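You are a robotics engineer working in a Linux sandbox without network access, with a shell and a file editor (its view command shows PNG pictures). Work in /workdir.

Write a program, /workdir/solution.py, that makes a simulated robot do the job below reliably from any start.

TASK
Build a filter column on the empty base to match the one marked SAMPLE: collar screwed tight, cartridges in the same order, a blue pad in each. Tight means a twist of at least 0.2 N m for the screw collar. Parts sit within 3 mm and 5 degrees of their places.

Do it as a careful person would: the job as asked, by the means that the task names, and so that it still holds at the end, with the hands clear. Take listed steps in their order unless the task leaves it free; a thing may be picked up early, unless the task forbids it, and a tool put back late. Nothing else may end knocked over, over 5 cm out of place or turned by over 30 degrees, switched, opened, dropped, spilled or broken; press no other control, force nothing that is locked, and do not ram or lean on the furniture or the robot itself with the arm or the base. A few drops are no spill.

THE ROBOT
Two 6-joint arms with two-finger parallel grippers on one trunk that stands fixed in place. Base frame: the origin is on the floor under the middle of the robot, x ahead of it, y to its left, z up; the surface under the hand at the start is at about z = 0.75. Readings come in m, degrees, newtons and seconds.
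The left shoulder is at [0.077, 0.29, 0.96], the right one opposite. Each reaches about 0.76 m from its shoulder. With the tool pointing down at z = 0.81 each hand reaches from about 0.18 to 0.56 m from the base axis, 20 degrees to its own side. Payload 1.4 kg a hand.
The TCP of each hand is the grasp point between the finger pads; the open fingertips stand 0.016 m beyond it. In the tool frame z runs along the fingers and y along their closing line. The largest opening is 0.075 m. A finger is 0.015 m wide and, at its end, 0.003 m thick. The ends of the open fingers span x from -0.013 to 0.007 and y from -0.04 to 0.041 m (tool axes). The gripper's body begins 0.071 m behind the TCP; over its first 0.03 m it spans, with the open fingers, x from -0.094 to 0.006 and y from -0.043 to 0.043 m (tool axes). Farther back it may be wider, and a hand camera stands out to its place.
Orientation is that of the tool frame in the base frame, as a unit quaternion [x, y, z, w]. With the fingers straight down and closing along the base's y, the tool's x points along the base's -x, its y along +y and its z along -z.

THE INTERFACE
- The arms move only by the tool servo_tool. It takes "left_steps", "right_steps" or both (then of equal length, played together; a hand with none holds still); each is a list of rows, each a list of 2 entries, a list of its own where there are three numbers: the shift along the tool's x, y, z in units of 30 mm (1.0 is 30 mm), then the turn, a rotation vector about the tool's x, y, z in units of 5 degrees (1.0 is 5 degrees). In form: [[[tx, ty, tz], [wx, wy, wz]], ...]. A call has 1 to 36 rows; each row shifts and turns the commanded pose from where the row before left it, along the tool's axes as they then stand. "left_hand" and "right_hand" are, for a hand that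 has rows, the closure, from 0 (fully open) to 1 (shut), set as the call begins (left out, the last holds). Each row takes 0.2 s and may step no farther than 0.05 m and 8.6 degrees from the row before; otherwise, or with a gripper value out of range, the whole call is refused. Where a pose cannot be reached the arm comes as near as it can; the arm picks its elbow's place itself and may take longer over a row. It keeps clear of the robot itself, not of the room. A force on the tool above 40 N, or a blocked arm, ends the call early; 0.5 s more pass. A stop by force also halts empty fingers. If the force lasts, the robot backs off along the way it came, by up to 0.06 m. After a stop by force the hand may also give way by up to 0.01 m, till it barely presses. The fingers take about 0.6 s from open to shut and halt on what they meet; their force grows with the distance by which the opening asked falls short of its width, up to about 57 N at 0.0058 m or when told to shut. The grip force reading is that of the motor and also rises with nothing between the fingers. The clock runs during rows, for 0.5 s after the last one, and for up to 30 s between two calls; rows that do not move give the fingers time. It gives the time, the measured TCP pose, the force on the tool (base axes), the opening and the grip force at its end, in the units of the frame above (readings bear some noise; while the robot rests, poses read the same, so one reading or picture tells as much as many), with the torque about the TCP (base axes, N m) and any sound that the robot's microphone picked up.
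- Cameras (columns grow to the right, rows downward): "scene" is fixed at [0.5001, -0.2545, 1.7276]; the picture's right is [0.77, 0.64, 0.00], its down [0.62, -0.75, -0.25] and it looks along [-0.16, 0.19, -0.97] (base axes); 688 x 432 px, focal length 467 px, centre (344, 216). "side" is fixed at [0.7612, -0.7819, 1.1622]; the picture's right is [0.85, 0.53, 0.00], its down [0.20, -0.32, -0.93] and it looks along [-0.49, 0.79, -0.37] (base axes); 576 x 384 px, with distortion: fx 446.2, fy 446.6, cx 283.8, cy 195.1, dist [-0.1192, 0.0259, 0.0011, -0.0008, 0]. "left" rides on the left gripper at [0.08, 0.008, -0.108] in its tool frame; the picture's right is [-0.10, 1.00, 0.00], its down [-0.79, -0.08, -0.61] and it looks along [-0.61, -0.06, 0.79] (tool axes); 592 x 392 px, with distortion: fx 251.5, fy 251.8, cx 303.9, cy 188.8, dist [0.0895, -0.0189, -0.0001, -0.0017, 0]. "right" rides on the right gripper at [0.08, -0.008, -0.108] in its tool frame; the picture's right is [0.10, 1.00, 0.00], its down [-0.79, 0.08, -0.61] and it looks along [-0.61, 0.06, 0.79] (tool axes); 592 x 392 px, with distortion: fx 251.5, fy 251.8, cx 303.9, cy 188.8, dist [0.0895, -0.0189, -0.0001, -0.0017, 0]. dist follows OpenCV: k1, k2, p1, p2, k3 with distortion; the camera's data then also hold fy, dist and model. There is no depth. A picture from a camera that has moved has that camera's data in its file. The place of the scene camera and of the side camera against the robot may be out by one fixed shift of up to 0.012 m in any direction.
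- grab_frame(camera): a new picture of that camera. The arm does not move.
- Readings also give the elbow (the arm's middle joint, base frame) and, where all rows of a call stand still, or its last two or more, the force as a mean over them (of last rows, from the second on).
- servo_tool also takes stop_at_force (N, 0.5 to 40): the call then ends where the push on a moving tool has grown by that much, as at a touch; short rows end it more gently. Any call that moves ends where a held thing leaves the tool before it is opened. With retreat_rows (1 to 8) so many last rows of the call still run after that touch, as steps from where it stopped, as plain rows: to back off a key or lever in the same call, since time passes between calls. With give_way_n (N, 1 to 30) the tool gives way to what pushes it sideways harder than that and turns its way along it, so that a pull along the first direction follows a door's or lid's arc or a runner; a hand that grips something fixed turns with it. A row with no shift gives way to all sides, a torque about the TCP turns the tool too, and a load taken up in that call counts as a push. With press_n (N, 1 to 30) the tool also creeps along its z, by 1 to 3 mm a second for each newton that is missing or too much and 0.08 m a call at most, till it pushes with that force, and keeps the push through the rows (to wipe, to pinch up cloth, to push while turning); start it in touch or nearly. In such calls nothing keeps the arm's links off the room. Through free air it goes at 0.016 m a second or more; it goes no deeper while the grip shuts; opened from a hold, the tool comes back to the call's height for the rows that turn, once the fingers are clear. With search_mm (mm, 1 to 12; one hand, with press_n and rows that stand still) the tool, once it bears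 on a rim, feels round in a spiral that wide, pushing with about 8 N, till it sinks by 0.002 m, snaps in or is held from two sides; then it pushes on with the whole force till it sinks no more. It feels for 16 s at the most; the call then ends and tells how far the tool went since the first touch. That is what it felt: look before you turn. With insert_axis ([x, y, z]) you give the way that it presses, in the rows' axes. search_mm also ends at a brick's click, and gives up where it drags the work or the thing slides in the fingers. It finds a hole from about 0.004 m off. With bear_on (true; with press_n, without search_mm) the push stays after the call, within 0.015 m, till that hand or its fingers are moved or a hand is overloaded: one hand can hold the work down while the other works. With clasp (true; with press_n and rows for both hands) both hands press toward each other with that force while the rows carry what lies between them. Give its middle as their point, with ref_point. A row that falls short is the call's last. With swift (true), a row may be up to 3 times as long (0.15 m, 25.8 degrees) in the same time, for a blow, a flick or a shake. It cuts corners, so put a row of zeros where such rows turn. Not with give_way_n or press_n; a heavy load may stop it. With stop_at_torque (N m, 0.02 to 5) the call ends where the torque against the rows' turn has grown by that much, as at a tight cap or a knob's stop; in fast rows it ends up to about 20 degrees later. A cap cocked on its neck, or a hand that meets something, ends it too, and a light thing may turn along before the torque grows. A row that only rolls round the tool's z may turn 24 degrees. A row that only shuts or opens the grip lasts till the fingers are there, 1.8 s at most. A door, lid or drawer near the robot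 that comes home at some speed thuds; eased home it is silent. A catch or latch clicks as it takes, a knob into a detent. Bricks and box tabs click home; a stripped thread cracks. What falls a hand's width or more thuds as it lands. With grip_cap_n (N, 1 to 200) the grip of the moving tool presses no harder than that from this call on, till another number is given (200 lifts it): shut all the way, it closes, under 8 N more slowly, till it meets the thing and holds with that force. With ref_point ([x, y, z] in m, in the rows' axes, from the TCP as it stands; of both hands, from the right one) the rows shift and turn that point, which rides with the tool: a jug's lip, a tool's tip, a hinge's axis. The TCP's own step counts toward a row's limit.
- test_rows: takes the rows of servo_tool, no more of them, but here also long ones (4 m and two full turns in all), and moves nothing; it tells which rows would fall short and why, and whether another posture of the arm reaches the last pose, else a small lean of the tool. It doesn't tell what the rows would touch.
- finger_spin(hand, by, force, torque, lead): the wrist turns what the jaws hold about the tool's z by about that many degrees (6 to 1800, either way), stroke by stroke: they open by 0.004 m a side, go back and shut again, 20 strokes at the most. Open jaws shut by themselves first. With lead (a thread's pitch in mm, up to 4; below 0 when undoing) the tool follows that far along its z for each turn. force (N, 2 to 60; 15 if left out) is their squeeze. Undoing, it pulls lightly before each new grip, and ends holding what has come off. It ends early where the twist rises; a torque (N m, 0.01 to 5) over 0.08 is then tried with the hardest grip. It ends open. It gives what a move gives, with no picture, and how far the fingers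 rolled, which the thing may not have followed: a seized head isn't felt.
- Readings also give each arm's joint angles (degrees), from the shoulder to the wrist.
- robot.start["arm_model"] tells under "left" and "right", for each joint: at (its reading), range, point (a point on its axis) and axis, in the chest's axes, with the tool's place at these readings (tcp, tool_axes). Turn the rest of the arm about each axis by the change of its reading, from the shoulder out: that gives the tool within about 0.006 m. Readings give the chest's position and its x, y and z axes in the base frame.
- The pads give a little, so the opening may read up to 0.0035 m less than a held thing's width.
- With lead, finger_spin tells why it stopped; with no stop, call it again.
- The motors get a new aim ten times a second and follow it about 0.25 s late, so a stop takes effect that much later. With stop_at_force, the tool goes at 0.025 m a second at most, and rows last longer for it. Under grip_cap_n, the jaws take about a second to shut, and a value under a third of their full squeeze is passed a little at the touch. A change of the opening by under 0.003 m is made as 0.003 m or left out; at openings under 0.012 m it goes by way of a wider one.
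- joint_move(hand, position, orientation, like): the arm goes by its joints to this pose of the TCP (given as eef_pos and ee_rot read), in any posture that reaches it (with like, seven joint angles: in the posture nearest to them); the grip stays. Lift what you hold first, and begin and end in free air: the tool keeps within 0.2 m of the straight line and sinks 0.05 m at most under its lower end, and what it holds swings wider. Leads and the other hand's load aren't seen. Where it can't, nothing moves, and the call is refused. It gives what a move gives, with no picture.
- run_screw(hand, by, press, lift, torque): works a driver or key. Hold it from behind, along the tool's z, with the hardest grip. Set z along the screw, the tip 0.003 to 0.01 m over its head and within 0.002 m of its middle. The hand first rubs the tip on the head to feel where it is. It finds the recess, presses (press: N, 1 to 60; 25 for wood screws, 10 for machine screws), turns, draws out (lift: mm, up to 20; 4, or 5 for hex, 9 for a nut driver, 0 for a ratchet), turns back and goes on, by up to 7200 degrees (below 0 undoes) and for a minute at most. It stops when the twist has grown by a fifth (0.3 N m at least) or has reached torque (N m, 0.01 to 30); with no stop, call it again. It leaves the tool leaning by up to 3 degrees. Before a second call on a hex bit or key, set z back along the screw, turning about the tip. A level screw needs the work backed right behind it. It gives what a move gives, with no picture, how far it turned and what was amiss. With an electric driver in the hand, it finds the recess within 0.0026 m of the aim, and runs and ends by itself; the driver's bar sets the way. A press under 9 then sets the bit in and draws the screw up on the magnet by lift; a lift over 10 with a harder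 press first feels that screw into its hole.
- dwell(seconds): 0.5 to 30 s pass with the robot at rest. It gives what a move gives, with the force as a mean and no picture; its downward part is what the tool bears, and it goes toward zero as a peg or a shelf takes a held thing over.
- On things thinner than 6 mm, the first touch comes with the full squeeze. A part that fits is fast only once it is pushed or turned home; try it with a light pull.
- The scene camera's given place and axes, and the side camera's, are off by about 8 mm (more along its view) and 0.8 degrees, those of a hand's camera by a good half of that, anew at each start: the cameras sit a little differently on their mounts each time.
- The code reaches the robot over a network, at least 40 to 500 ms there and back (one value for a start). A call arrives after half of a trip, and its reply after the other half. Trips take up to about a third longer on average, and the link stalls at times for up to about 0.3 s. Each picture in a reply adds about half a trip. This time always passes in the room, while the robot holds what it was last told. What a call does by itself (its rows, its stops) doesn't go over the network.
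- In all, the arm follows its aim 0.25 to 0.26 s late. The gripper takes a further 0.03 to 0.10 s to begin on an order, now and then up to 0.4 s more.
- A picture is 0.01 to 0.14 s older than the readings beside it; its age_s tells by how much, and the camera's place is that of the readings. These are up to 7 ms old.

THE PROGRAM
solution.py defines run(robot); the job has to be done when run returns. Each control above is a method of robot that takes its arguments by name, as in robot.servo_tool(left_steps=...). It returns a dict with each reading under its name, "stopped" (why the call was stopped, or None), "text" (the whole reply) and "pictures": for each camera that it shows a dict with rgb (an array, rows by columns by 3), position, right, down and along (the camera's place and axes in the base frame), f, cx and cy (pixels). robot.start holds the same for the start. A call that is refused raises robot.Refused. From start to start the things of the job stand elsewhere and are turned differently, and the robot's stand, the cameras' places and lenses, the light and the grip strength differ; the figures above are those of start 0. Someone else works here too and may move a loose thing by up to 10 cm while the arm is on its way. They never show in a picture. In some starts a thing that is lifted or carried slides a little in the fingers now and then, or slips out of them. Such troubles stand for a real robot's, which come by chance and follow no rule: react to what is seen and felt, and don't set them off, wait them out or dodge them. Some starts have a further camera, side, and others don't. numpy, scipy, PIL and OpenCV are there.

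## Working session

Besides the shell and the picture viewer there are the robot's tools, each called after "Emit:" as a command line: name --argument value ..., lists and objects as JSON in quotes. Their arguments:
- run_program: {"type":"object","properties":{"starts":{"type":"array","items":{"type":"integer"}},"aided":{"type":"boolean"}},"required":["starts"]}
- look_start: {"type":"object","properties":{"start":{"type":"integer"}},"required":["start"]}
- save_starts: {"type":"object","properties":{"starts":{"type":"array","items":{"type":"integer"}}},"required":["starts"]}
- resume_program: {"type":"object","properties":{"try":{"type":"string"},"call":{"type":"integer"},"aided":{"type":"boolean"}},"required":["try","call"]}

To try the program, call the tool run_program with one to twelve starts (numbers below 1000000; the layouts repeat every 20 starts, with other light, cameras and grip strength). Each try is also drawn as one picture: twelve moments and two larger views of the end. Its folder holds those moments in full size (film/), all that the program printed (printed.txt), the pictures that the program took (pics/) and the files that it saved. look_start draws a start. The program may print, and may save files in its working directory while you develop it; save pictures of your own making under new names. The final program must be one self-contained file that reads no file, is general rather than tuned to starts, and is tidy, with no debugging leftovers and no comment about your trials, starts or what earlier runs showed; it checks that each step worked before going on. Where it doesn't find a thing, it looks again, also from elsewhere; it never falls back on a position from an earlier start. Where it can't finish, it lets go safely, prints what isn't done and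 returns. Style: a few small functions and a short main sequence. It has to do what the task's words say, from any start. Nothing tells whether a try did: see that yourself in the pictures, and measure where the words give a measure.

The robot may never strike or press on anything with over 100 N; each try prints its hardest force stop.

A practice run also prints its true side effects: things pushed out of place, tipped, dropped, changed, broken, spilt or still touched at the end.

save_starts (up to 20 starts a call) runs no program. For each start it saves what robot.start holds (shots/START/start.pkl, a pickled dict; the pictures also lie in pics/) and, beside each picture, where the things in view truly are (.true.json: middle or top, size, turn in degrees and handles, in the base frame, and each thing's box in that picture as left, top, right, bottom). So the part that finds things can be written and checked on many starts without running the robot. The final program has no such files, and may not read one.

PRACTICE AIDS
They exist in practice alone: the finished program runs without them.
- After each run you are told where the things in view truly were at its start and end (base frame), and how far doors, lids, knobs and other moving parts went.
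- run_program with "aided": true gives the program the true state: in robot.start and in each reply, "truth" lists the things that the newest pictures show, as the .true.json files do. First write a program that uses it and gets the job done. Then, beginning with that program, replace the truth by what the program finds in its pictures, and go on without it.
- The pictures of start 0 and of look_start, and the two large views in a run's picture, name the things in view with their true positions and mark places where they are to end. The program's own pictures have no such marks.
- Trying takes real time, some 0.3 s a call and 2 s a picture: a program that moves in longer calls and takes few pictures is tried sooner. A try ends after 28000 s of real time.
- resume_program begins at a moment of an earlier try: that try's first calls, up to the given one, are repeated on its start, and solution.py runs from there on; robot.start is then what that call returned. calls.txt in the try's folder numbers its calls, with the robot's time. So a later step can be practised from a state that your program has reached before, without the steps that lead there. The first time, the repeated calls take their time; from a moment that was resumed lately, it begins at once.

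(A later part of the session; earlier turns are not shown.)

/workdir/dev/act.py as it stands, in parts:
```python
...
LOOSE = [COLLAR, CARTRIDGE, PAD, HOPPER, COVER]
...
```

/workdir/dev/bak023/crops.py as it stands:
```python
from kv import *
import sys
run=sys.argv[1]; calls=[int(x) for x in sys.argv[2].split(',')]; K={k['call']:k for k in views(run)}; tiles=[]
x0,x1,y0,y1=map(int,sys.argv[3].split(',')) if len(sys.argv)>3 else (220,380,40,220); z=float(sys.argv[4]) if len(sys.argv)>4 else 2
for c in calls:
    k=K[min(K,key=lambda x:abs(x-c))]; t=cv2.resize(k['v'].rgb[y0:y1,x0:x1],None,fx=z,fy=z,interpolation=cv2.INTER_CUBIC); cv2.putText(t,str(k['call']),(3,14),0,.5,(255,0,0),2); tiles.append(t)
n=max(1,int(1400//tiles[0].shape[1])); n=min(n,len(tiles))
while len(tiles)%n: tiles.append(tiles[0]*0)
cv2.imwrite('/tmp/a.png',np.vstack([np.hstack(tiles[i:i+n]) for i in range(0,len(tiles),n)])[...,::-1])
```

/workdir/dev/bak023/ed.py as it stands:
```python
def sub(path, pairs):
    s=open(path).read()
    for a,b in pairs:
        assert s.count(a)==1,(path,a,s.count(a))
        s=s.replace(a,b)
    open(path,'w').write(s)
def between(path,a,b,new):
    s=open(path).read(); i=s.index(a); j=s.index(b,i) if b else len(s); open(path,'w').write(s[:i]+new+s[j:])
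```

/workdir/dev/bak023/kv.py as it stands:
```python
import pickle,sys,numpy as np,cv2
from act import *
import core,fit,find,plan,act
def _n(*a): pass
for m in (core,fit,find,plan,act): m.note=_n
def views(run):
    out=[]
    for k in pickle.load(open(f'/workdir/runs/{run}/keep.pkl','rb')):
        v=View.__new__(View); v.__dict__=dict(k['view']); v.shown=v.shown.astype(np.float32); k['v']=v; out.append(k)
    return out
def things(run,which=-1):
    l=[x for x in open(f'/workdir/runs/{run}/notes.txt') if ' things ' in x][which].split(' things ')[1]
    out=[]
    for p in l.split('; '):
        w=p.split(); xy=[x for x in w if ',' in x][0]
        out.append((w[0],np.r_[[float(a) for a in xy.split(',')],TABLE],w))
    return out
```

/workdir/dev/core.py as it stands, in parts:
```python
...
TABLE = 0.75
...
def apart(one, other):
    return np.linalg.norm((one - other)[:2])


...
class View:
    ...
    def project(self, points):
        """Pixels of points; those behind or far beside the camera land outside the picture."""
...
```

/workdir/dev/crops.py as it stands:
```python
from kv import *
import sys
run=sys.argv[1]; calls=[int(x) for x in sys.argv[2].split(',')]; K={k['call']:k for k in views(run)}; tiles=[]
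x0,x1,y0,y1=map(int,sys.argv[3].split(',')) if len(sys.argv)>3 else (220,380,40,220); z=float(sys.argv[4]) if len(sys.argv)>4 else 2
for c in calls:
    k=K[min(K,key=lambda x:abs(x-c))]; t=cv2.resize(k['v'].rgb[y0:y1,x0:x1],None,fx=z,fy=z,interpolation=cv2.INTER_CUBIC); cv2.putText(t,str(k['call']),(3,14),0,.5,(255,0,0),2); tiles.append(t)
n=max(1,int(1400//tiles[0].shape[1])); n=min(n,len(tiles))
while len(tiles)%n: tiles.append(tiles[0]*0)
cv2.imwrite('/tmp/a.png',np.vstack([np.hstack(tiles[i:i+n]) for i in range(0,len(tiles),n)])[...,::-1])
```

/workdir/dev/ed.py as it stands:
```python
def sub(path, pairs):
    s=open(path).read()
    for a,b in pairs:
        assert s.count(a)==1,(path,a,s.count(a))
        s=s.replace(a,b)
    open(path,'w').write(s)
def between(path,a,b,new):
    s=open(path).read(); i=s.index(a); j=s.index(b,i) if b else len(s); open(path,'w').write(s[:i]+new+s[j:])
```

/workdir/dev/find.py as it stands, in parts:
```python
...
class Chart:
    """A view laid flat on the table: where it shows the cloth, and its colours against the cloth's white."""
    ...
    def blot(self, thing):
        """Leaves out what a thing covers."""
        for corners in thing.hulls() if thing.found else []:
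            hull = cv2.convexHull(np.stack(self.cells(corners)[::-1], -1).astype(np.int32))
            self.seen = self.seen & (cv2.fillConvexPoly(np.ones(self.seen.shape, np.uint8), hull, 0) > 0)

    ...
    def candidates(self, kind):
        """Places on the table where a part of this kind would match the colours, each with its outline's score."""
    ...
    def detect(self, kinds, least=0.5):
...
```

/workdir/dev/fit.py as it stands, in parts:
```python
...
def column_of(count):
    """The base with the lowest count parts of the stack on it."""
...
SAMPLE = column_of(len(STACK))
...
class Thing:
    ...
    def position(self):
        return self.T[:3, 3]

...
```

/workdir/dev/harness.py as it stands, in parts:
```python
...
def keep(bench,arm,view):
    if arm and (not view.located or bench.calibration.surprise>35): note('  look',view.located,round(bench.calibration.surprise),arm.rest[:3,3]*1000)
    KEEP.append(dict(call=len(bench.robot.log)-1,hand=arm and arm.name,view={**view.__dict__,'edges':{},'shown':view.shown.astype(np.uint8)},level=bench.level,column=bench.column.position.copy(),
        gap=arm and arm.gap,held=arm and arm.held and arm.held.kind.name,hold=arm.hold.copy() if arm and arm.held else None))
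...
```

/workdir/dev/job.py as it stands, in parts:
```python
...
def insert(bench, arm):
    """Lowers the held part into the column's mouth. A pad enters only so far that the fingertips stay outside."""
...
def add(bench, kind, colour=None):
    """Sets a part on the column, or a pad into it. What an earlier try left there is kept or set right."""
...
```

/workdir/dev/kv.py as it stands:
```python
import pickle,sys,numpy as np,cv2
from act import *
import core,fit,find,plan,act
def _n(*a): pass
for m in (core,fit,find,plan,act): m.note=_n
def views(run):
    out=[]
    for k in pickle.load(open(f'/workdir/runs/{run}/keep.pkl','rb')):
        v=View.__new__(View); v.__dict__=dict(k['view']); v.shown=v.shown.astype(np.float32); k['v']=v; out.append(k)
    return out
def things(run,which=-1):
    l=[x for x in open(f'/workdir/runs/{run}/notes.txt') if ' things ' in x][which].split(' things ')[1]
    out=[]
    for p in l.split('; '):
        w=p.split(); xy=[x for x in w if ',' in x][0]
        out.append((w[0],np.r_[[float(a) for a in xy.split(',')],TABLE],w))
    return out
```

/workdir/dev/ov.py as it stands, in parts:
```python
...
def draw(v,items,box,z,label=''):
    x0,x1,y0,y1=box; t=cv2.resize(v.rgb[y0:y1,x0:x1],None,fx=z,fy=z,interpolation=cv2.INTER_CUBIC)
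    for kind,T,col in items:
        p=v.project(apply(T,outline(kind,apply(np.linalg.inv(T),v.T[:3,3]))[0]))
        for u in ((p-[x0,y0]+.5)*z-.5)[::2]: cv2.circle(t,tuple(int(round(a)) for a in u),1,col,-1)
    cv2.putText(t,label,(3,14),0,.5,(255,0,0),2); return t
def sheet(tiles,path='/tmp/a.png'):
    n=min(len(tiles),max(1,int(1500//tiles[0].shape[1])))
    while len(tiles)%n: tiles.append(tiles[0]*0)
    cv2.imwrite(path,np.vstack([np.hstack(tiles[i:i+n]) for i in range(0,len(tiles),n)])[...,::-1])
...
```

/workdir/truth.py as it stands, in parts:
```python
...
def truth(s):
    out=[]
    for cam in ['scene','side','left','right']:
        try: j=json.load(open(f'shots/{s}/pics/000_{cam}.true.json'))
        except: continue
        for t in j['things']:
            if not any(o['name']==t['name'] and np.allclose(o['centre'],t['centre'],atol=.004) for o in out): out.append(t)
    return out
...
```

Emit:
run_program --starts '[250,246,247,251,252,253,254,256,257,258,259]'

```text
start 250: the program ran to its end; ended at 1111 s after 591 calls; force stops 0; side effects: none; picture: runs/039_start250/film.png
truly, at the start (base frame, m): column base middle [0.499, -0.016, 0.778], turned -3.0 degrees; quartz cartridge middle [0.463, -0.2, 0.772], turned 178.0 degrees; strainer pad middle [0.369, 0.357, 0.754], turned 46.0 degrees; carbon cartridge middle [0.392, -0.175, 0.772], turned 51.0 degrees; strainer pad middle [0.364, -0.015, 0.754], turned 124.0 degrees; porcelain cartridge middle [0.375, -0.291, 0.772], turned 154.0 degrees; strainer pad middle [0.646, 0.073, 0.754], turned -60.0 degrees; granite cartridge middle [0.47, -0.301, 0.772], turned 29.0 degrees; strainer pad middle [0.446, 0.102, 0.754], turned 4.0 degrees; filling hopper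 middle [0.517, 0.101, 0.769], turned -88.0 degrees; dust cover middle [0.351, -0.096, 0.762], turned -179.0 degrees; screw collar middle [0.366, 0.089, 0.761], turned 33.0 degrees; sample column middle [0.47, 0.297, 0.88], turned -90.0 degrees; porcelain sand sachet middle [0.675, -0.29, 0.758]; jar lid middle [0.715, -0.368, 0.805], turned -90.0 degrees
truly, at the end (base frame, m): column base middle [0.499, -0.016, 0.778], turned -3.0 degrees; quartz cartridge middle [0.499, -0.016, 0.832], turned -162.0 degrees; strainer pad middle [0.499, -0.016, 0.84], turned 8.0 degrees; carbon cartridge middle [0.498, -0.017, 0.868], turned 63.0 degrees; strainer pad middle [0.498, -0.018, 0.912], turned 114.0 degrees; porcelain cartridge middle [0.498, -0.016, 0.904], turned -176.0 degrees; strainer pad middle [0.497, -0.016, 0.948], turned -52.0 degrees; granite cartridge middle [0.498, -0.016, 0.94], turned 63.0 degrees; strainer pad middle [0.498, -0.016, 0.876], turned 0.0 degrees; filling hopper middle [0.497, -0.016, 0.973], turned -68.0 degrees; dust cover middle [0.497, -0.017, 0.997], turned 171.0 degrees; screw collar middle [0.499, -0.016, 0.807], turned -159.0 degrees; sample column middle [0.47, 0.297, 0.88], turned -90.0 degrees
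truly, parts that move: lamp button slides from 0 (shut) to 3 (open) mm: -0 at the start, -0 to -0 on the way, -0 at the end; lamp head turns from 0 (shut) to 45 (open) degrees: -0 at the start, -0 to -0 on the way, -0 at the end
The column is built.

start 246: the program ran to its end; ended at 1123 s after 657 calls; force stops 0; side effects: none; picture: runs/039_start246/film.png
truly, at the start (base frame, m): column base middle [0.546, -0.052, 0.778], turned -3.0 degrees; quartz cartridge middle [0.379, -0.297, 0.772], turned -65.0 degrees; strainer pad middle [0.376, 0.32, 0.754], turned 32.0 degrees; carbon cartridge middle [0.475, -0.259, 0.772], turned 143.0 degrees; strainer pad middle [0.644, 0.106, 0.754], turned 175.0 degrees; porcelain cartridge middle [0.435, -0.162, 0.772], turned -9.0 degrees; strainer pad middle [0.376, 0.082, 0.754], turned 47.0 degrees; granite cartridge middle [0.527, -0.153, 0.772], turned -20.0 degrees; strainer pad middle [0.459, 0.16, 0.754], turned -15.0 degrees; filling hopper middle [0.559, 0.085, 0.769], turned 24.0 degrees; dust cover middle [0.368, -0.051, 0.762], turned -101.0 degrees; screw collar middle [0.455, 0.061, 0.761], turned -74.0 degrees; sample column middle [0.485, 0.282, 0.88], turned -82.0 degrees; porcelain sand sachet middle [0.675, -0.29, 0.758]; jar lid middle [0.715, -0.368, 0.805], turned -90.0 degrees
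truly, at the end (base frame, m): column base middle [0.547, -0.052, 0.778], turned -4.0 degrees; quartz cartridge middle [0.547, -0.053, 0.832], turned -34.0 degrees; strainer pad middle [0.546, -0.053, 0.876], turned 32.0 degrees; carbon cartridge middle [0.547, -0.053, 0.868], turned 163.0 degrees; strainer pad middle [0.547, -0.052, 0.84], turned 147.0 degrees; porcelain cartridge middle [0.546, -0.054, 0.904], turned 1.0 degrees; strainer pad middle [0.546, -0.054, 0.912], turned 25.0 degrees; granite cartridge middle [0.546, -0.054, 0.94], turned -30.0 degrees; strainer pad middle [0.546, -0.055, 0.948], turned -15.0 degrees; filling hopper middle [0.546, -0.054, 0.973], turned 14.0 degrees; dust cover middle [0.546, -0.054, 0.997], turned -104.0 degrees; screw collar middle [0.547, -0.052, 0.807], turned 101.0 degrees; sample column middle [0.485, 0.282, 0.88], turned -82.0 degrees
truly, parts that move: lamp button slides from 0 (shut) to 3 (open) mm: -0 at the start, -0 to -0 on the way, -0 at the end; lamp head turns from 0 (shut) to 45 (open) degrees: -0 at the start, -0 to -0 on the way, -0 at the end
Mishap: the cover is not where it was.
The column is built.

start 247: the program ran to its end; ended at 1099 s after 618 calls; force stops 0; side effects: none; picture: runs/039_start247/film.png
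truly, at the start (base frame, m): column base middle [0.527, -0.135, 0.778], turned -167.0 degrees; quartz cartridge middle [0.423, -0.24, 0.772], turned -174.0 degrees; strainer pad middle [0.4, 0.001, 0.754], turned 75.0 degrees; carbon cartridge middle [0.365, -0.331, 0.772], turned 15.0 degrees; strainer pad middle [0.645, 0.042, 0.754], turned -161.0 degrees; porcelain cartridge middle [0.507, -0.243, 0.772], turned -173.0 degrees; strainer pad middle [0.38, 0.201, 0.754], turned -139.0 degrees; granite cartridge middle [0.406, -0.442, 0.772], turned -75.0 degrees; strainer pad middle [0.384, 0.118, 0.754], turned -98.0 degrees; filling hopper middle [0.537, 0.001, 0.769], turned -4.0 degrees; dust cover middle [0.458, -0.337, 0.762], turned 22.0 degrees; screw collar middle [0.396, -0.137, 0.761], turned -45.0 degrees; sample column middle [0.545, 0.105, 0.88], turned -90.0 degrees
truly, at the end (base frame, m): column base middle [0.524, -0.138, 0.778], turned -173.0 degrees; quartz cartridge middle [0.524, -0.138, 0.832], turned -161.0 degrees; strainer pad middle [0.523, -0.138, 0.84], turned 55.0 degrees; carbon cartridge middle [0.523, -0.138, 0.868], turned 45.0 degrees; strainer pad middle [0.524, -0.137, 0.948], turned 145.0 degrees; porcelain cartridge middle [0.523, -0.137, 0.904], turned -146.0 degrees; strainer pad middle [0.523, -0.137, 0.912], turned -171.0 degrees; granite cartridge middle [0.524, -0.137, 0.94], turned -35.0 degrees; strainer pad middle [0.523, -0.138, 0.876], turned -127.0 degrees; filling hopper middle [0.524, -0.137, 0.973], turned -35.0 degrees; dust cover middle [0.525, -0.136, 0.997], turned 52.0 degrees; screw collar middle [0.524, -0.138, 0.807], turned 123.0 degrees
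truly, parts that move: lamp button slides from 0 (shut) to 3 (open) mm: -0 at the start, -0 to -0 on the way, -0 at the end; lamp head turns from 0 (shut) to 45 (open) degrees: -0 at the start, -0 to -0 on the way, -0 at the end
Mishap: the cartridge is not where it was.
The column is built.

start 251: the program ran to its end; ended at 1068 s after 630 calls; force stops 0; side effects: none; picture: runs/039_start251/film.png
truly, at the start (base frame, m): column base middle [0.55, -0.161, 0.778], turned -45.0 degrees; quartz cartridge middle [0.406, -0.35, 0.772], turned 81.0 degrees; strainer pad middle [0.623, -0.001, 0.754], turned 133.0 degrees; carbon cartridge middle [0.398, -0.136, 0.772], turned -118.0 degrees; strainer pad middle [0.394, 0.155, 0.754], turned 29.0 degrees; porcelain cartridge middle [0.467, -0.043, 0.772], turned -107.0 degrees; strainer pad middle [0.424, 0.078, 0.754], turned -24.0 degrees; granite cartridge middle [0.532, -0.336, 0.772], turned -53.0 degrees; strainer pad middle [0.51, 0.251, 0.754], turned -58.0 degrees; filling hopper middle [0.521, 0.049, 0.769], turned -99.0 degrees; dust cover middle [0.395, -0.271, 0.762], turned -167.0 degrees; screw collar middle [0.386, -0.021, 0.761], turned -13.0 degrees; sample column middle [0.545, 0.155, 0.88], turned -90.0 degrees
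truly, at the end (base frame, m): column base middle [0.549, -0.162, 0.778], turned -48.0 degrees; quartz cartridge middle [0.549, -0.161, 0.832], turned 112.0 degrees; strainer pad middle [0.549, -0.16, 0.912], turned 112.0 degrees; carbon cartridge middle [0.549, -0.161, 0.868], turned -117.0 degrees; strainer pad middle [0.55, -0.161, 0.876], turned -17.0 degrees; porcelain cartridge middle [0.55, -0.16, 0.904], turned -117.0 degrees; strainer pad middle [0.55, -0.162, 0.84], turned -68.0 degrees; granite cartridge middle [0.55, -0.161, 0.94], turned -33.0 degrees; strainer pad middle [0.55, -0.161, 0.948], turned -89.0 degrees; filling hopper middle [0.551, -0.161, 0.973], turned -159.0 degrees; dust cover middle [0.551, -0.161, 0.997], turned -147.0 degrees; screw collar middle [0.549, -0.162, 0.807], turned 175.0 degrees
truly, parts that move: lamp button slides from 0 (shut) to 3 (open) mm: -0 at the start, -0 to -0 on the way, -0 at the end; lamp head turns from 0 (shut) to 45 (open) degrees: -0 at the start, -0 to -0 on the way, -0 at the end
The column is built.

start 252: the program ran to its end; ended at 1267 s after 679 calls; force stops 0; side effects: none; picture: runs/039_start252/film.png
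truly, at the start (base frame, m): column base middle [0.589, -0.092, 0.778], turned -69.0 degrees; quartz cartridge middle [0.377, -0.324, 0.772], turned -178.0 degrees; strainer pad middle [0.495, 0.054, 0.754], turned 20.0 degrees; carbon cartridge middle [0.38, -0.221, 0.772], turned 102.0 degrees; strainer pad middle [0.362, 0.341, 0.754], turned -33.0 degrees; porcelain cartridge middle [0.524, -0.227, 0.772], turned 128.0 degrees; strainer pad middle [0.568, 0.129, 0.754], turned 63.0 degrees; granite cartridge middle [0.449, -0.16, 0.772], turned -116.0 degrees; strainer pad middle [0.374, 0.279, 0.754], turned -17.0 degrees; filling hopper middle [0.484, 0.138, 0.769], turned -104.0 degrees; dust cover middle [0.455, -0.061, 0.762], turned 5.0 degrees; screw collar middle [0.381, 0.052, 0.761], turned 69.0 degrees; sample column middle [0.488, 0.272, 0.88], turned -70.0 degrees
truly, at the end (base frame, m): column base middle [0.589, -0.091, 0.778], turned -70.0 degrees; quartz cartridge middle [0.589, -0.092, 0.832], turned -164.0 degrees; strainer pad middle [0.588, -0.092, 0.912], turned 2.0 degrees; carbon cartridge middle [0.589, -0.092, 0.868], turned 112.0 degrees; strainer pad middle [0.588, -0.092, 0.84], turned -74.0 degrees; porcelain cartridge middle [0.589, -0.092, 0.904], turned 137.0 degrees; strainer pad middle [0.589, -0.091, 0.876], turned 11.0 degrees; granite cartridge middle [0.588, -0.092, 0.94], turned -116.0 degrees; strainer pad middle [0.588, -0.093, 0.948], turned -61.0 degrees; filling hopper middle [0.588, -0.092, 0.973], turned -130.0 degrees; dust cover middle [0.588, -0.093, 0.997], turned -5.0 degrees; screw collar middle [0.589, -0.091, 0.807], turned -143.0 degrees; sample column middle [0.488, 0.272, 0.88], turned -70.0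 degrees
truly, parts that move: lamp button slides from 0 (shut) to 3 (open) mm: -0 at the start, -0 to -0 on the way, -0 at the end; lamp head turns from 0 (shut) to 45 (open) degrees: -0 at the start, -0 to -0 on the way, -0 at the end
Mishap: the cartridge is not where it was.
The column is built.

start 253: the program ran to its end; ended at 929 s after 582 calls; force stops 0; side effects: none; picture: runs/039_start253/film.png
truly, at the start (base frame, m): column base middle [0.54, -0.172, 0.778], turned -91.0 degrees; quartz cartridge middle [0.555, -0.376, 0.772], turned 121.0 degrees; strainer pad middle [0.382, -0.112, 0.754], turned 3.0 degrees; carbon cartridge middle [0.419, -0.385, 0.772], turned -166.0 degrees; strainer pad middle [0.456, 0.21, 0.754], turned -17.0 degrees; porcelain cartridge middle [0.428, -0.302, 0.772], turned -94.0 degrees; strainer pad middle [0.391, 0.134, 0.754], turned -116.0 degrees; granite cartridge middle [0.506, -0.455, 0.772], turned -126.0 degrees; strainer pad middle [0.637, -0.145, 0.754], turned -85.0 degrees; filling hopper middle [0.533, -0.3, 0.769], turned 178.0 degrees; dust cover middle [0.423, -0.193, 0.762], turned -102.0 degrees; screw collar middle [0.475, -0.049, 0.761], turned -146.0 degrees; sample column middle [0.511, 0.088, 0.88], turned -93.0 degrees
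truly, at the end (base frame, m): column base middle [0.54, -0.173, 0.778], turned -92.0 degrees; quartz cartridge middle [0.54, -0.173, 0.832], turned -179.0 degrees; strainer pad middle [0.539, -0.173, 0.912], turned -7.0 degrees; carbon cartridge middle [0.539, -0.173, 0.868], turned -157.0 degrees; strainer pad middle [0.538, -0.173, 0.948], turned -40.0 degrees; porcelain cartridge middle [0.539, -0.173, 0.904], turned -75.0 degrees; strainer pad middle [0.539, -0.172, 0.876], turned -147.0 degrees; granite cartridge middle [0.539, -0.173, 0.94], turned -87.0 degrees; strainer pad middle [0.54, -0.173, 0.84], turned -55.0 degrees; filling hopper middle [0.539, -0.172, 0.973], turned -163.0 degrees; dust cover middle [0.539, -0.172, 0.997], turned -102.0 degrees; screw collar middle [0.54, -0.173, 0.807], turned 53.0 degrees
truly, parts that move: lamp button slides from 0 (shut) to 3 (open) mm: -0 at the start, -0 to -0 on the way, -0 at the end; lamp head turns from 0 (shut) to 45 (open) degrees: -0 at the start, -0 to -0 on the way, -0 at the end
The column is built.

start 254: the program ran to its end; ended at 1064 s after 602 calls; force stops 0; side effects: none; picture: runs/039_start254/film.png
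truly, at the start (base frame, m): column base middle [0.587, 0.05, 0.778], turned 71.0 degrees; quartz cartridge middle [0.414, -0.195, 0.772], turned 172.0 degrees; strainer pad middle [0.466, 0.144, 0.754], turned 51.0 degrees; carbon cartridge middle [0.424, -0.086, 0.772], turned 143.0 degrees; strainer pad middle [0.411, 0.296, 0.754], turned 88.0 degrees; porcelain cartridge middle [0.522, -0.112, 0.772], turned 94.0 degrees; strainer pad middle [0.387, 0.085, 0.754], turned -126.0 degrees; granite cartridge middle [0.496, -0.291, 0.772], turned 13.0 degrees; strainer pad middle [0.416, 0.222, 0.754], turned -69.0 degrees; filling hopper middle [0.571, 0.183, 0.769], turned 159.0 degrees; dust cover middle [0.527, -0.182, 0.762], turned 86.0 degrees; screw collar middle [0.448, 0.012, 0.761], turned -7.0 degrees; sample column middle [0.542, 0.302, 0.88], turned -92.0 degrees
truly, at the end (base frame, m): column base middle [0.588, 0.05, 0.778], turned 70.0 degrees; quartz cartridge middle [0.587, 0.049, 0.832], turned -178.0 degrees; strainer pad middle [0.588, 0.049, 0.948], turned 43.0 degrees; carbon cartridge middle [0.588, 0.049, 0.868], turned 142.0 degrees; strainer pad middle [0.587, 0.049, 0.876], turned 50.0 degrees; porcelain cartridge middle [0.588, 0.049, 0.904], turned 73.0 degrees; strainer pad middle [0.588, 0.049, 0.912], turned -127.0 degrees; granite cartridge middle [0.589, 0.049, 0.94], turned 43.0 degrees; strainer pad middle [0.588, 0.049, 0.84], turned -90.0 degrees; filling hopper middle [0.589, 0.049, 0.973], turned 130.0 degrees; dust cover middle [0.59, 0.049, 0.997], turned 107.0 degrees; screw collar middle [0.588, 0.05, 0.807], turned 157.0 degrees; sample column middle [0.542, 0.302, 0.88], turned -92.0 degrees
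truly, parts that move: lamp button slides from 0 (shut) to 3 (open) mm: -0 at the start, -0 to -0 on the way, -0 at the end; lamp head turns from 0 (shut) to 45 (open) degrees: -0 at the start, -0 to -0 on the way, -0 at the end
The column is built.

start 256: the program ran to its end; ended at 1110 s after 621 calls; force stops 0; side effects: none; picture: runs/039_start256/film.png
truly, at the start (base frame, m): column base middle [0.495, -0.158, 0.778], turned -69.0 degrees; quartz cartridge middle [0.511, -0.463, 0.772], turned -136.0 degrees; strainer pad middle [0.63, -0.079, 0.754], turned -86.0 degrees; carbon cartridge middle [0.543, -0.301, 0.772], turned 104.0 degrees; strainer pad middle [0.394, 0.069, 0.754], turned 48.0 degrees; porcelain cartridge middle [0.452, -0.039, 0.772], turned -31.0 degrees; strainer pad middle [0.65, -0.237, 0.754], turned 177.0 degrees; granite cartridge middle [0.469, -0.333, 0.772], turned 174.0 degrees; strainer pad middle [0.467, 0.041, 0.754], turned 93.0 degrees; filling hopper middle [0.525, -0.035, 0.769], turned -90.0 degrees; dust cover middle [0.362, -0.148, 0.762], turned 10.0 degrees; screw collar middle [0.374, -0.034, 0.761], turned 163.0 degrees; sample column middle [0.521, 0.151, 0.88], turned -78.0 degrees
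truly, at the end (base frame, m): column base middle [0.497, -0.159, 0.778], turned -71.0 degrees; quartz cartridge middle [0.498, -0.159, 0.832], turned -97.0 degrees; strainer pad middle [0.498, -0.16, 0.84], turned -126.0 degrees; carbon cartridge middle [0.498, -0.159, 0.868], turned 124.0 degrees; strainer pad middle [0.498, -0.158, 0.912], turned 18.0 degrees; porcelain cartridge middle [0.498, -0.158, 0.904], turned -31.0 degrees; strainer pad middle [0.5, -0.158, 0.948], turned -172.0 degrees; granite cartridge middle [0.499, -0.158, 0.94], turned -166.0 degrees; strainer pad middle [0.498, -0.159, 0.876], turned 62.0 degrees; filling hopper middle [0.499, -0.158, 0.973], turned -100.0 degrees; dust cover middle [0.5, -0.158, 0.997], turned 0.0 degrees; screw collar middle [0.497, -0.159, 0.807], turned -15.0 degrees
truly, parts that move: lamp button slides from 0 (shut) to 3 (open) mm: -0 at the start, -0 to -0 on the way, -0 at the end; lamp head turns from 0 (shut) to 45 (open) degrees: -0 at the start, -0 to -0 on the way, -0 at the end
Mishap: the pad is not where it was.
The column is built.

start 257: the program ran to its end; ended at 1043 s after 317 calls; force stops 0; side effects: none; picture: runs/039_start257/film.png
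truly, at the start (base frame, m): column base middle [0.577, -0.07, 0.778], turned -87.0 degrees; quartz cartridge middle [0.485, -0.326, 0.772], turned -132.0 degrees; strainer pad middle [0.487, 0.155, 0.754], turned -123.0 degrees; carbon cartridge middle [0.481, -0.097, 0.772], turned -77.0 degrees; strainer pad middle [0.42, 0.096, 0.754], turned -90.0 degrees; porcelain cartridge middle [0.518, -0.253, 0.772], turned 3.0 degrees; strainer pad middle [0.413, -0.052, 0.754], turned -53.0 degrees; granite cartridge middle [0.487, -0.17, 0.772], turned 28.0 degrees; strainer pad middle [0.47, 0.24, 0.754], turned -104.0 degrees; filling hopper middle [0.624, 0.07, 0.769], turned -175.0 degrees; dust cover middle [0.593, -0.174, 0.762], turned -84.0 degrees; screw collar middle [0.529, 0.041, 0.761], turned 39.0 degrees; sample column middle [0.595, 0.205, 0.88], turned -90.0 degrees
truly, at the end (base frame, m): column base middle [0.577, -0.07, 0.778], turned -87.0 degrees; quartz cartridge middle [0.485, -0.326, 0.772], turned -132.0 degrees; strainer pad middle [0.487, 0.155, 0.754], turned -123.0 degrees; carbon cartridge middle [0.481, -0.097, 0.772], turned -77.0 degrees; strainer pad middle [0.42, 0.096, 0.754], turned -90.0 degrees; porcelain cartridge middle [0.518, -0.253, 0.772], turned 3.0 degrees; strainer pad middle [0.413, -0.052, 0.754], turned -53.0 degrees; granite cartridge middle [0.487, -0.17, 0.772], turned 28.0 degrees; strainer pad middle [0.47, 0.24, 0.754], turned -104.0 degrees; filling hopper middle [0.624, 0.07, 0.769], turned -175.0 degrees; dust cover middle [0.593, -0.174, 0.762], turned -84.0 degrees; screw collar middle [0.529, 0.041, 0.761], turned 39.0 degrees
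truly, parts that move: lamp button slides from 0 (shut) to 3 (open) mm: -0 at the start, -0 to -0 on the way, -0 at the end
Mishap: the sample's cartridges cannot be made out.
Mishap: the sample's cartridges cannot be made out.
Mishap: the sample's cartridges cannot be made out.
Mishap: the sample's cartridges cannot be made out.
Mishap: the sample's cartridges cannot be made out.
Mishap: the sample's cartridges cannot be made out.
Stopped, because there were too many mishaps. Not done: setting the collar, tightening the collar.

start 258: the program ran to its end; ended at 1132 s after 567 calls; force stops 0; side effects: none; picture: runs/039_start258/film.png
truly, at the start (base frame, m): column base middle [0.514, -0.101, 0.778], turned -98.0 degrees; quartz cartridge middle [0.431, -0.405, 0.772], turned -29.0 degrees; strainer pad middle [0.605, 0.052, 0.754], turned 163.0 degrees; carbon cartridge middle [0.41, 0.039, 0.772], turned -111.0 degrees; strainer pad middle [0.43, 0.13, 0.754], turned -145.0 degrees; porcelain cartridge middle [0.495, -0.28, 0.772], turned -9.0 degrees; strainer pad middle [0.645, -0.137, 0.754], turned -92.0 degrees; granite cartridge middle [0.515, -0.417, 0.772], turned -10.0 degrees; strainer pad middle [0.506, 0.251, 0.754], turned -149.0 degrees; filling hopper middle [0.594, -0.242, 0.769], turned 18.0 degrees; dust cover middle [0.375, -0.138, 0.762], turned -141.0 degrees; screw collar middle [0.381, -0.237, 0.761], turned 171.0 degrees; sample column middle [0.537, 0.153, 0.88], turned -91.0 degrees; porcelain sand sachet middle [0.675, -0.39, 0.758]
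truly, at the end (base frame, m): column base middle [0.515, -0.101, 0.778], turned -99.0 degrees; quartz cartridge middle [0.514, -0.101, 0.832], turned 9.0 degrees; strainer pad middle [0.513, -0.102, 0.948], turned 147.0 degrees; carbon cartridge middle [0.515, -0.101, 0.868], turned -131.0 degrees; strainer pad middle [0.514, -0.101, 0.876], turned -155.0 degrees; porcelain cartridge middle [0.514, -0.101, 0.904], turned 11.0 degrees; strainer pad middle [0.514, -0.101, 0.912], turned -104.0 degrees; granite cartridge middle [0.514, -0.101, 0.94], turned 20.0 degrees; strainer pad middle [0.514, -0.1, 0.84], turned -164.0 degrees; filling hopper middle [0.514, -0.102, 0.973], turned 28.0 degrees; dust cover middle [0.515, -0.101, 0.997], turned -152.0 degrees; screw collar middle [0.515, -0.101, 0.807], turned 7.0 degrees
truly, parts that move: lamp button slides from 0 (shut) to 3 (open) mm: -0 at the start, -0 to -0 on the way, -0 at the end; lamp head turns from 0 (shut) to 45 (open) degrees: -0 at the start, -0 to -0 on the way, -0 at the end
The column is built.

start 259: the program ran to its end; ended at 1067 s after 647 calls; force stops 0; side effects: none; picture: runs/039_start259/film.png
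truly, at the start (base frame, m): column base middle [0.513, -0.119, 0.778], turned -92.0 degrees; quartz cartridge middle [0.417, -0.385, 0.772], turned 173.0 degrees; strainer pad middle [0.343, 0.09, 0.754], turned -93.0 degrees; carbon cartridge middle [0.503, -0.409, 0.772], turned 20.0 degrees; strainer pad middle [0.438, 0.073, 0.754], turned 75.0 degrees; porcelain cartridge middle [0.467, -0.274, 0.772], turned 149.0 degrees; strainer pad middle [0.579, 0.063, 0.754], turned 132.0 degrees; granite cartridge middle [0.355, -0.216, 0.772], turned 171.0 degrees; strainer pad middle [0.38, 0.192, 0.754], turned 17.0 degrees; filling hopper middle [0.447, -0.012, 0.769], turned 157.0 degrees; dust cover middle [0.349, -0.121, 0.762], turned -4.0 degrees; screw collar middle [0.342, -0.018, 0.761], turned -117.0 degrees; sample column middle [0.489, 0.174, 0.88], turned -84.0 degrees; porcelain sand sachet middle [0.625, -0.39, 0.758]; small bag middle [0.7, -0.267, 0.753], turned -94.0 degrees
truly, at the end (base frame, m): column base middle [0.513, -0.119, 0.778], turned -93.0 degrees; quartz cartridge middle [0.513, -0.119, 0.832], turned -157.0 degrees; strainer pad middle [0.513, -0.118, 0.84], turned -124.0 degrees; carbon cartridge middle [0.513, -0.118, 0.868], turned 49.0 degrees; strainer pad middle [0.514, -0.118, 0.876], turned 58.0 degrees; porcelain cartridge middle [0.514, -0.119, 0.904], turned 169.0 degrees; strainer pad middle [0.512, -0.119, 0.948], turned 147.0 degrees; granite cartridge middle [0.513, -0.119, 0.94], turned 170.0 degrees; strainer pad middle [0.514, -0.119, 0.912], turned 9.0 degrees; filling hopper middle [0.514, -0.119, 0.973], turned 137.0 degrees; dust cover middle [0.514, -0.119, 0.997], turned -15.0 degrees; screw collar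 middle [0.513, -0.119, 0.807], turned 37.0 degrees; sample column middle [0.489, 0.174, 0.88], turned -84.0 degrees; porcelain sand sachet middle [0.625, -0.39, 0.758]
truly, parts that move: lamp button slides from 0 (shut) to 3 (open) mm: -0 at the start, -0 to -0 on the way, -0 at the end; lamp head turns from 0 (shut) to 45 (open) degrees: -0 at the start, -0 to -0 on the way, -0 at the end
Mishap: the pad is not where it was.
The column is built.
```

```bash
cd /workdir/dev; sed 's/array(//g;s/, dtype=float32)//g' ../runs/039_start257/notes.txt | grep -v band | cut -c1-210 | head -32; C=$(grep '\] sample' ../runs/039_start257/notes.txt | head -4 | sed 's/^\[\([0-9]*\)\].*/\1/' | paste -sd,); python crops.py 039_start257 $C 120,480,0,392 0.95
```

```text
[5]  track True [inf inf inf] [0.59 0.21 0.75] 0 1.2909016038622736
[5]  track False [inf inf inf] [ 0.57 -0.07  0.75] 0 1.0850760724596127
[17]  track True [inf inf inf] [0.62 0.21 0.75] 0 1.335171039229542
[17]  track False [inf inf inf] [ 0.6  -0.07  0.75] 0 1.0741947479969338
[30]  track True [inf inf inf] [ 0.55 -0.04  0.75] 0 1.5138976908187778
[30]  track False [inf inf inf] [ 0.59 -0.07  0.75] 0 1.204858392123895
[30] things colu  0.550,-0.042 s0.0 dinf; colu  0.591,-0.066 s0.0 dinf; pad  0.432,0.100 s2.7 d0.27; pad  0.426,-0.047 s2.4 d0.26; pad  0.481,0.244 s2.8 d0.30; pad  0.501,0.156 s2.8 d0.31; hopp  0.638,0.074 s3.
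[33] sample [[0.49, 0.  , 0.  ], [0.37, 0.01, 0.01], [ 0.48, -0.01,  0.01], [ 0.54, -0.02,  0.01]] 0.14445241609771636 [11.54  3.62  0.  ]
[36] sample [[ 1.14,  0.04, -0.  ], [0.53, 0.01, 0.  ], [0.61, 0.03, 0.  ], [0.28, 0.1 , 0.06]] 0.2101537207824752 [-5.54  5.99  0.  ]
[39] sample [[1.22, 0.05, 0.01], [0.81, 0.01, 0.01], [0.72, 0.03, 0.  ], [0.49, 0.  , 0.01]] 0.13874959322213926 [-15.27   7.19   0.  ]
[42] sample [[ 1.31,  0.06, -0.01], [0.85, 0.02, 0.  ], [0.37, 0.01, 0.01], [0.44, 0.1 , 0.07]] 0.1533186948579092 [-10.09  17.63   0.  ]
[45] sample [[ 0.35, -0.01,  0.  ], [ 0.26,  0.  , -0.  ], [0.57, 0.01, 0.  ], [ 0.59,  0.03, -0.04]] 0.15655269012346523 [-14.33   2.67   0.  ]
[48] sample [[ 0.84,  0.02, -0.  ], [0.38, 0.01, 0.01], [0.48, 0.02, 0.  ], [0.28, 0.07, 0.04]] 0.1168177113990639 [  7.87 -12.26   0.  ]
[48] TROUBLE the sample's cartridges cannot be made out
[85] sample [[ 0.6, -0. ,  0. ], [ 0.32, -0.  ,  0.  ], [0.5 , 0.  , 0.01], [ 0.47, -0.07, -0.02]] 0.09889567459774685 [-16.24   3.3    0.  ]
[88] sample [[ 1.17,  0.04, -0.  ], [0.59, 0.01, 0.  ], [0.49, 0.03, 0.01], [0.3 , 0.1 , 0.05]] 0.19667363120147488 [-8.1   5.08  0.  ]
[91] sample [[1.1 , 0.03, 0.01], [0.58, 0.  , 0.  ], [ 0.8 ,  0.04, -0.  ], [0.34, 0.06, 0.02]] 0.08586696096044451 [-5.16  4.54  0.  ]
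[94] sample [[ 1.31,  0.06, -0.01], [0.84, 0.02, 0.  ], [0.36, 0.01, 0.01], [0.43, 0.1 , 0.07]] 0.15580724716055985 [-10.96  17.07   0.  ]
[97] sample [[ 0.34, -0.01, -0.  ], [ 0.21, -0.  ,  0.  ], [0.62, 0.01, 0.  ], [ 0.57, -0.02, -0.  ]] 0.1460989143717986 [-14.16   2.44   0.  ]
[100] sample [[0.49, 0.  , 0.  ], [0.49, 0.02, 0.  ], [0.53, 0.01, 0.  ], [ 0.33, -0.01,  0.  ]] 0.39496634231997985 [ 40.76 -23.96   0.  ]
[100] TROUBLE the sample's cartridges cannot be made out
[138] sample [[ 0.49, -0.  ,  0.  ], [0.35, 0.  , 0.  ], [0.57, 0.  , 0.01], [ 0.49, -0.07, -0.02]] 0.0903320210345742 [-14.82   4.83   0.  ]
[141] sample [[ 1.13,  0.04, -0.  ], [0.54, 0.01, 0.  ], [0.56, 0.03, 0.  ], [0.28, 0.09, 0.01]] 0.21537058564635997 [-6.27  6.45  0.  ]
[144] sample [[ 1.22,  0.05, -0.  ], [0.7 , 0.01, 0.  ], [ 0.58,  0.03, -0.  ], [0.3 , 0.02, 0.01]] 0.1130053799274159 [-16.44   7.22   0.  ]
[147] sample [[ 1.22,  0.04, -0.02], [0.87, 0.02, 0.  ], [0.47, 0.02, 0.  ], [0.62, 0.09, 0.07]] 0.1502264016137457 [-17.67  23.23   0.  ]
[150] sample [[ 0.31, -0.01,  0.  ], [0.22, 0.  , 0.  ], [0.57, 0.01, 0.  ], [ 0.56, -0.02, -0.01]] 0.13652936870209914 [-14.49   2.25   0.  ]
[153] sample [[ 0.87,  0.02, -0.  ], [0.39, 0.  , 0.01], [0.52, 0.02, 0.  ], [0.29, 0.06, 0.03]] 0.10636783294459731 [  9.04 -11.11   0.  ]
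[153] TROUBLE the sample's cartridges cannot be made out
[190] sample [[ 0.53, -0.  ,  0.  ], [0.34, 0.01, 0.  ], [ 0.45, -0.01,  0.01], [ 0.46, -0.04,  0.02]] 0.11269956183695255 [10.72  3.2   0.  ]
[193] sample [[1.14, 0.04, 0.  ], [0.54, 0.01, 0.  ], [0.6 , 0.03, 0.  ], [0.28, 0.1 , 0.04]] 0.22665762096867875 [-6.22  6.24  0.  ]
[196] sample [[1.1 , 0.03, 0.  ], [0.58, 0.  , 0.  ], [ 0.77,  0.03, -0.  ], [0.34, 0.05, 0.02]] 0.09664563282988509 [-4.94  5.3   0.  ]
[199] sample [[ 1.26,  0.05, -0.  ], [0.89, 0.01, 0.  ], [0.45, 0.03, 0.01], [0.44, 0.09, 0.08]] 0.116895090420027 [-6.53 15.52  0.  ]
```

View /tmp/a.png

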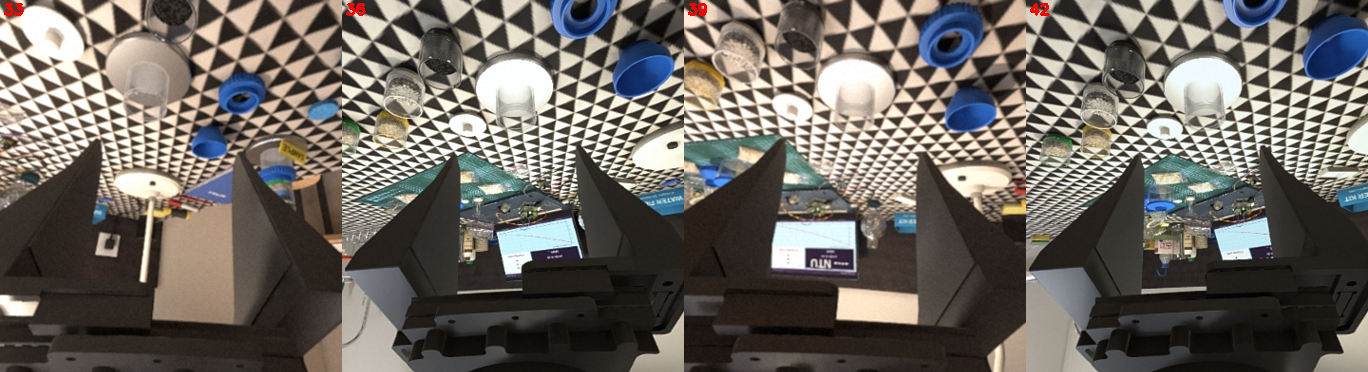

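```bash
cd /workdir/dev; sed -n '/^class Thing/,$p' fit.py; cat > t_257.py <<'E'
from ov import *
V=views('039_start257'); K=[k for k in V if k['hand'] is None]
v=K[1]['v']; c=Chart(v); items=[]
for kind in (SAMPLE,column_of(0)):
    cand=sorted(c.candidates(kind),key=lambda e:-e[0])[:5]
    print([(round(float(s),2),t.position[:2].round(3).tolist()) for s,t in cand])
    items+=[(kind,t.T,col) for (s,t),col in zip(cand[:2],((255,0,0),(0,255,0))) if kind is SAMPLE]
u=v.project(np.array([[0.57,0.08,0.8]]))[0].astype(int)
sheet([draw(v,items,(u[0]-110,u[0]+130,max(0,u[1]-110),u[1]+90),4)])
E
python t_257.py
```

```text
class Thing:
    def __init__(self, kind, position):
        self.kind, self.T = kind, pose(position=position)
        self.colour, self.score, self.seen_from, self.doubts = None, 0, np.inf, 0

    @property
    def found(self):
        return np.isfinite(self.position).all()

    @property
    def position(self):
        return self.T[:3, 3]

    def hulls(self, margin=0.003):
        """Sets of points whose hulls together cover the thing."""
        return [apply(self.T, np.vstack([circle(radius + margin, z) for z in (max(top - 0.05, 0), top)])) for radius, top in self.kind.solids]


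def circle(radius, height, count=12):
    angle = np.arange(count) * 2 * np.pi / count
    return np.c_[radius * np.cos(angle), radius * np.sin(angle), np.full(count, height)]


def outline(kind, eye):
    """Points on the outline of a part as seen from eye, and the outline's direction there, in the part's frame."""
    points, along = [], []
    for radius, height, side in kind.rings:
        openness = 1 if side > 0 else np.clip(3 * abs(eye[2] - height / 1000) / np.linalg.norm(eye), 0.25, 1)
        out = circle(1, 0, int(3 * radius * openness))
        out = out[side * (out @ eye - radius / 1000) >= 0]
        points.append((out * radius + height * UP) / 1000)
        along.append(np.cross(UP, out))
    for r0, z0, r1, z1 in kind.walls:
        spread = np.arccos(np.clip((r0 + (1000 * eye[2] - z0) * (r1 - r0) / (z1 - z0)) / (1000 * np.hypot(*eye[:2])), -1, 1))
        for angle in np.arctan2(eye[1], eye[0]) + np.array([-spread, spread]):
            out = np.array([np.cos(angle), np.sin(angle), 0])
            ends = (out * r0 + z0 * UP) / 1000, (out * r1 + z1 * UP) / 1000
            points.append(np.linspace(*ends, int((z1 - z0) / 2) + 1))
            along.append(np.tile(ends[1] - ends[0], (len(points[-1]), 1)))
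    along = np.vstack(along)
    return np.vstack(points), along / np.linalg.norm(along, axis=1, keepdims=True)


def edge_field(rgb, blur):
    """How clearly an edge runs through each pixel, as a vector at twice the angle of its normal."""
    image = cv2.GaussianBlur(np.log(rgb.astype(np.float32) + 20), (0, 0), blur)
    grey = image.mean(2, keepdims=True)
    field = 0
    for channels, floor in ((grey, 0.02), (image - grey, 0.015)):
        gx, gy = (cv2.Scharr(channels, -1, *d, scale=1 / 32).reshape(channels.shape) for d in ((1, 0), (0, 1)))
        xx, yy, xy = (gx * gx).sum(2), (gy * gy).sum(2), (gx * gy).sum(2)
        field = field + np.dstack([xx - yy, 2 * xy]) / (cv2.GaussianBlur(xx + yy, (0, 0), 2.5 * blur) + (floor / blur) ** 2)[..., None]
    return field


def outline_scores(view, kind, T, changes, blur):
    """How well the picture's edges follow the part's outline, for each small change of its pose T."""
    if blur not in view.edges:
        view.edges[blur] = edge_field(view.rgb, blur)
    points, along = outline(kind, apply(np.linalg.inv(T), view.T[:3, 3]))
    points, along = points @ T[:3, :3].T, along @ T[:3, :3].T
    way = view.project(T[:3, 3] + points + 0.001 * along) - view.project(T[:3, 3] + points)
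    double = 2 * np.arctan2(way[:, 1], way[:, 0])
    moved = T[:3, 3] + changes[:, None, :3] + points @ np.swapaxes(turn(changes[:, 3:]), 1, 2)
    pixels = view.project(moved)
    field, shown = sample(view.edges[blur], pixels), sample(view.shown, pixels)
    return -(shown * (field[..., 0] * np.cos(double) + field[..., 1] * np.sin(double))).sum(1) / np.maximum(shown.sum(1), 0.5 * len(points))


def fit_outline(views, kind, T, spread, pull=0.0):
    """The pose near T whose outline fits the views best, and its score. The rows of spread span the freedom."""
    random, spread = np.random.default_rng(0), np.asarray(spread)
    best, shape = np.zeros(len(spread)), np.eye(len(spread))
    for count, blur in [(1500, 1.6), (400, 1.6)] + [(250, 0.8)] * 6:
        tries = np.vstack([best, best + random.normal(size=(count, len(best))) @ shape.T])
        score = np.mean([outline_scores(view, kind, nudged(T, best @ spread), (tries - best) @ spread, blur) for view in views], 0)
        order = np.argsort(pull * (tries ** 2).sum(1) - score)[:12]
        best, value = tries[order[0]], score[order[0]]
        near = tries[order] - best
        shape = np.linalg.cholesky(near.T @ near / 12 + 0.04 * shape @ shape.T)
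    return nudged(T, best @ spread), value
[(1.4, [0.55, -0.042]), (1.35, [0.607, 0.21]), (0.98, [0.603, 0.2]), (0.81, [0.599, 0.2]), (0.76, [0.599, 0.202])]
[(1.21, [0.591, -0.066]), (1.17, [0.605, 0.208]), (0.88, [0.599, 0.208]), (0.69, [0.601, 0.2]), (0.69, [0.706, -0.246])]
```

View /tmp/a.png

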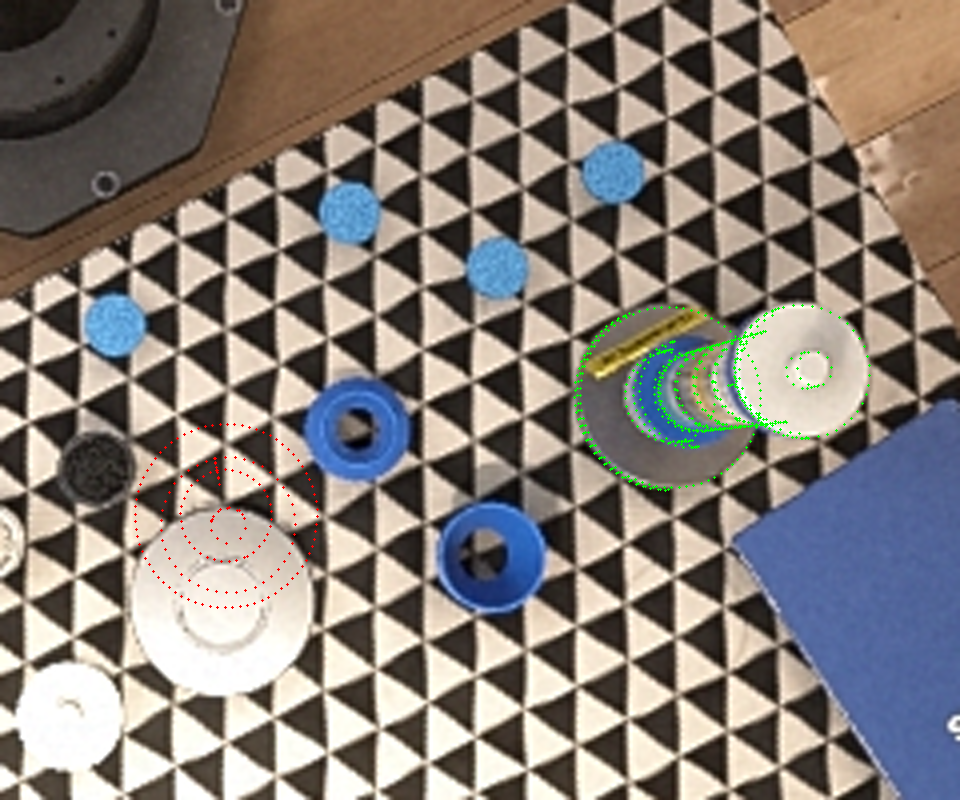

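```bash
cd /workdir/dev; cat > t_scene.py <<'E'
from kv import *
import os,glob
sys.path.append('/workdir'); os.chdir('/workdir'); from truth import truth
rows=[]; seen=set(); hits={}; false={}
for run in sorted(glob.glob('runs/03[3679]*')):
    run=run[5:]; s=int(run[9:])
    if s in seen or not os.path.exists(f'runs/{run}/keep.pkl'): continue
    seen.add(s); tr=truth(s%20); k=[k for k in views(run) if k['hand'] is None][0]; v=k['v']; c=Chart(v)
    at=lambda n:[np.r_[t['centre'][:2],TABLE] for t in tr if t['name'].endswith(n)]
    S,B=at('sample column')[0],at('column base')[0]
    cand=c.candidates(SAMPLE); t=max([x for x,o in cand if apart(o.position,S)<0.05],default=0); f=max([x for x,o in cand if apart(o.position,S)>0.06],default=0)
    best=max(cand,key=lambda e:e[0])[1]; c.blot(best); shift=best.position-S
    cand=c.candidates(column_of(0)); t2=max([x for x,o in cand if apart(o.position,B)<0.05],default=0); f2=max([x for x,o in cand if apart(o.position,B)>0.06],default=0)
    rows.append((s,t,f,t2,f2)); c.blot(max(cand,key=lambda e:e[0])[1])
    found=c.detect(LOOSE,0.6)
    for kind in LOOSE:
        for p in at(kind.name): hits.setdefault(kind.name,[]).append(any(o.kind is kind and apart(o.position,p+shift)<0.02 for o in found))
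        false[kind.name]=false.get(kind.name,0)+sum(o.kind is kind and all(apart(o.position,p+shift)>0.02 for p in at(kind.name)) for o in found)
R=np.array(rows); np.set_printoptions(precision=2,suppress=True)
print(len(R),'sample true min %.2f false max %.2f; base true min %.2f false max %.2f'%(R[:,1].min(),R[:,2].max(),R[:,3].min(),R[:,4].max()))
print(R[np.argsort(R[:,1]-R[:,2])[:3]]); print(R[np.argsort(R[:,3]-R[:,4])[:4]])
print({k:(sum(v),len(v),false[k]) for k,v in hits.items()})
E
python t_scene.py; cat > /tmp/e.py <<'E'
import sys; sys.path.insert(0,'/workdir/dev')
from ed import *
sub('fit.py',[('''        spread = np.arccos(np.clip((r0 + (1000 * eye[2] - z0) * (r1 - r0) / (z1 - z0)) / (1000 * np.hypot(*eye[:2])), -1, 1))
''','''        spread = np.arccos(np.clip((r0 + (1000 * eye[2] - z0) * (r1 - r0) / (z1 - z0)) / (1000 * np.hypot(*eye[:2])), -1, 1))
        count = int((z1 - z0) / 2 * min(3 * np.hypot(*eye[:2]) / np.linalg.norm(eye), 1) + 0.999) * (0 < spread < np.pi)
'''),('''np.linspace(*ends, int((z1 - z0) / 2) + 1))
            along.append(np.tile(ends[1] - ends[0], (len(points[-1]), 1)))''','''np.linspace(*ends, count))
            along.append(np.tile(ends[1] - ends[0], (count, 1)))''')])
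sub('fit.py',[('+ 0.999) *','+ 1) *')])
E
python /tmp/e.py; python t_scene.py
```

```text
38 sample true min 0.00 false max 1.35; base true min 0.73 false max 0.89
[[248.     0.     0.61   0.9    0.47]
 [247.     1.45   1.35   1.09   0.72]
 [257.     1.29   0.97   1.09   0.66]]
[[246.     1.08   0.75   0.73   0.77]
 [204.     1.15   0.48   0.93   0.67]
 [211.     1.56   0.58   0.92   0.57]
 [247.     1.45   1.35   1.09   0.72]]
{'collar': (1, 38, 0), 'cartridge': (147, 152, 22), 'pad': (144, 152, 4), 'hopper': (37, 38, 38), 'cover': (37, 38, 1)}
38 sample true min 0.00 false max 0.90; base true min 0.75 false max 0.92
[[248.     0.     0.54   0.88   0.45]
 [246.     1.13   0.77   0.75   0.77]
 [258.     1.11   0.57   1.64   0.63]]
[[246.     1.13   0.77   0.75   0.77]
 [204.     1.18   0.52   0.97   0.69]
 [211.     1.56   0.51   0.92   0.59]
 [233.     1.34   0.55   1.27   0.92]]
{'collar': (0, 38, 0), 'cartridge': (146, 152, 17), 'pad': (144, 152, 4), 'hopper': (37, 38, 39), 'cover': (37, 38, 1)}
```

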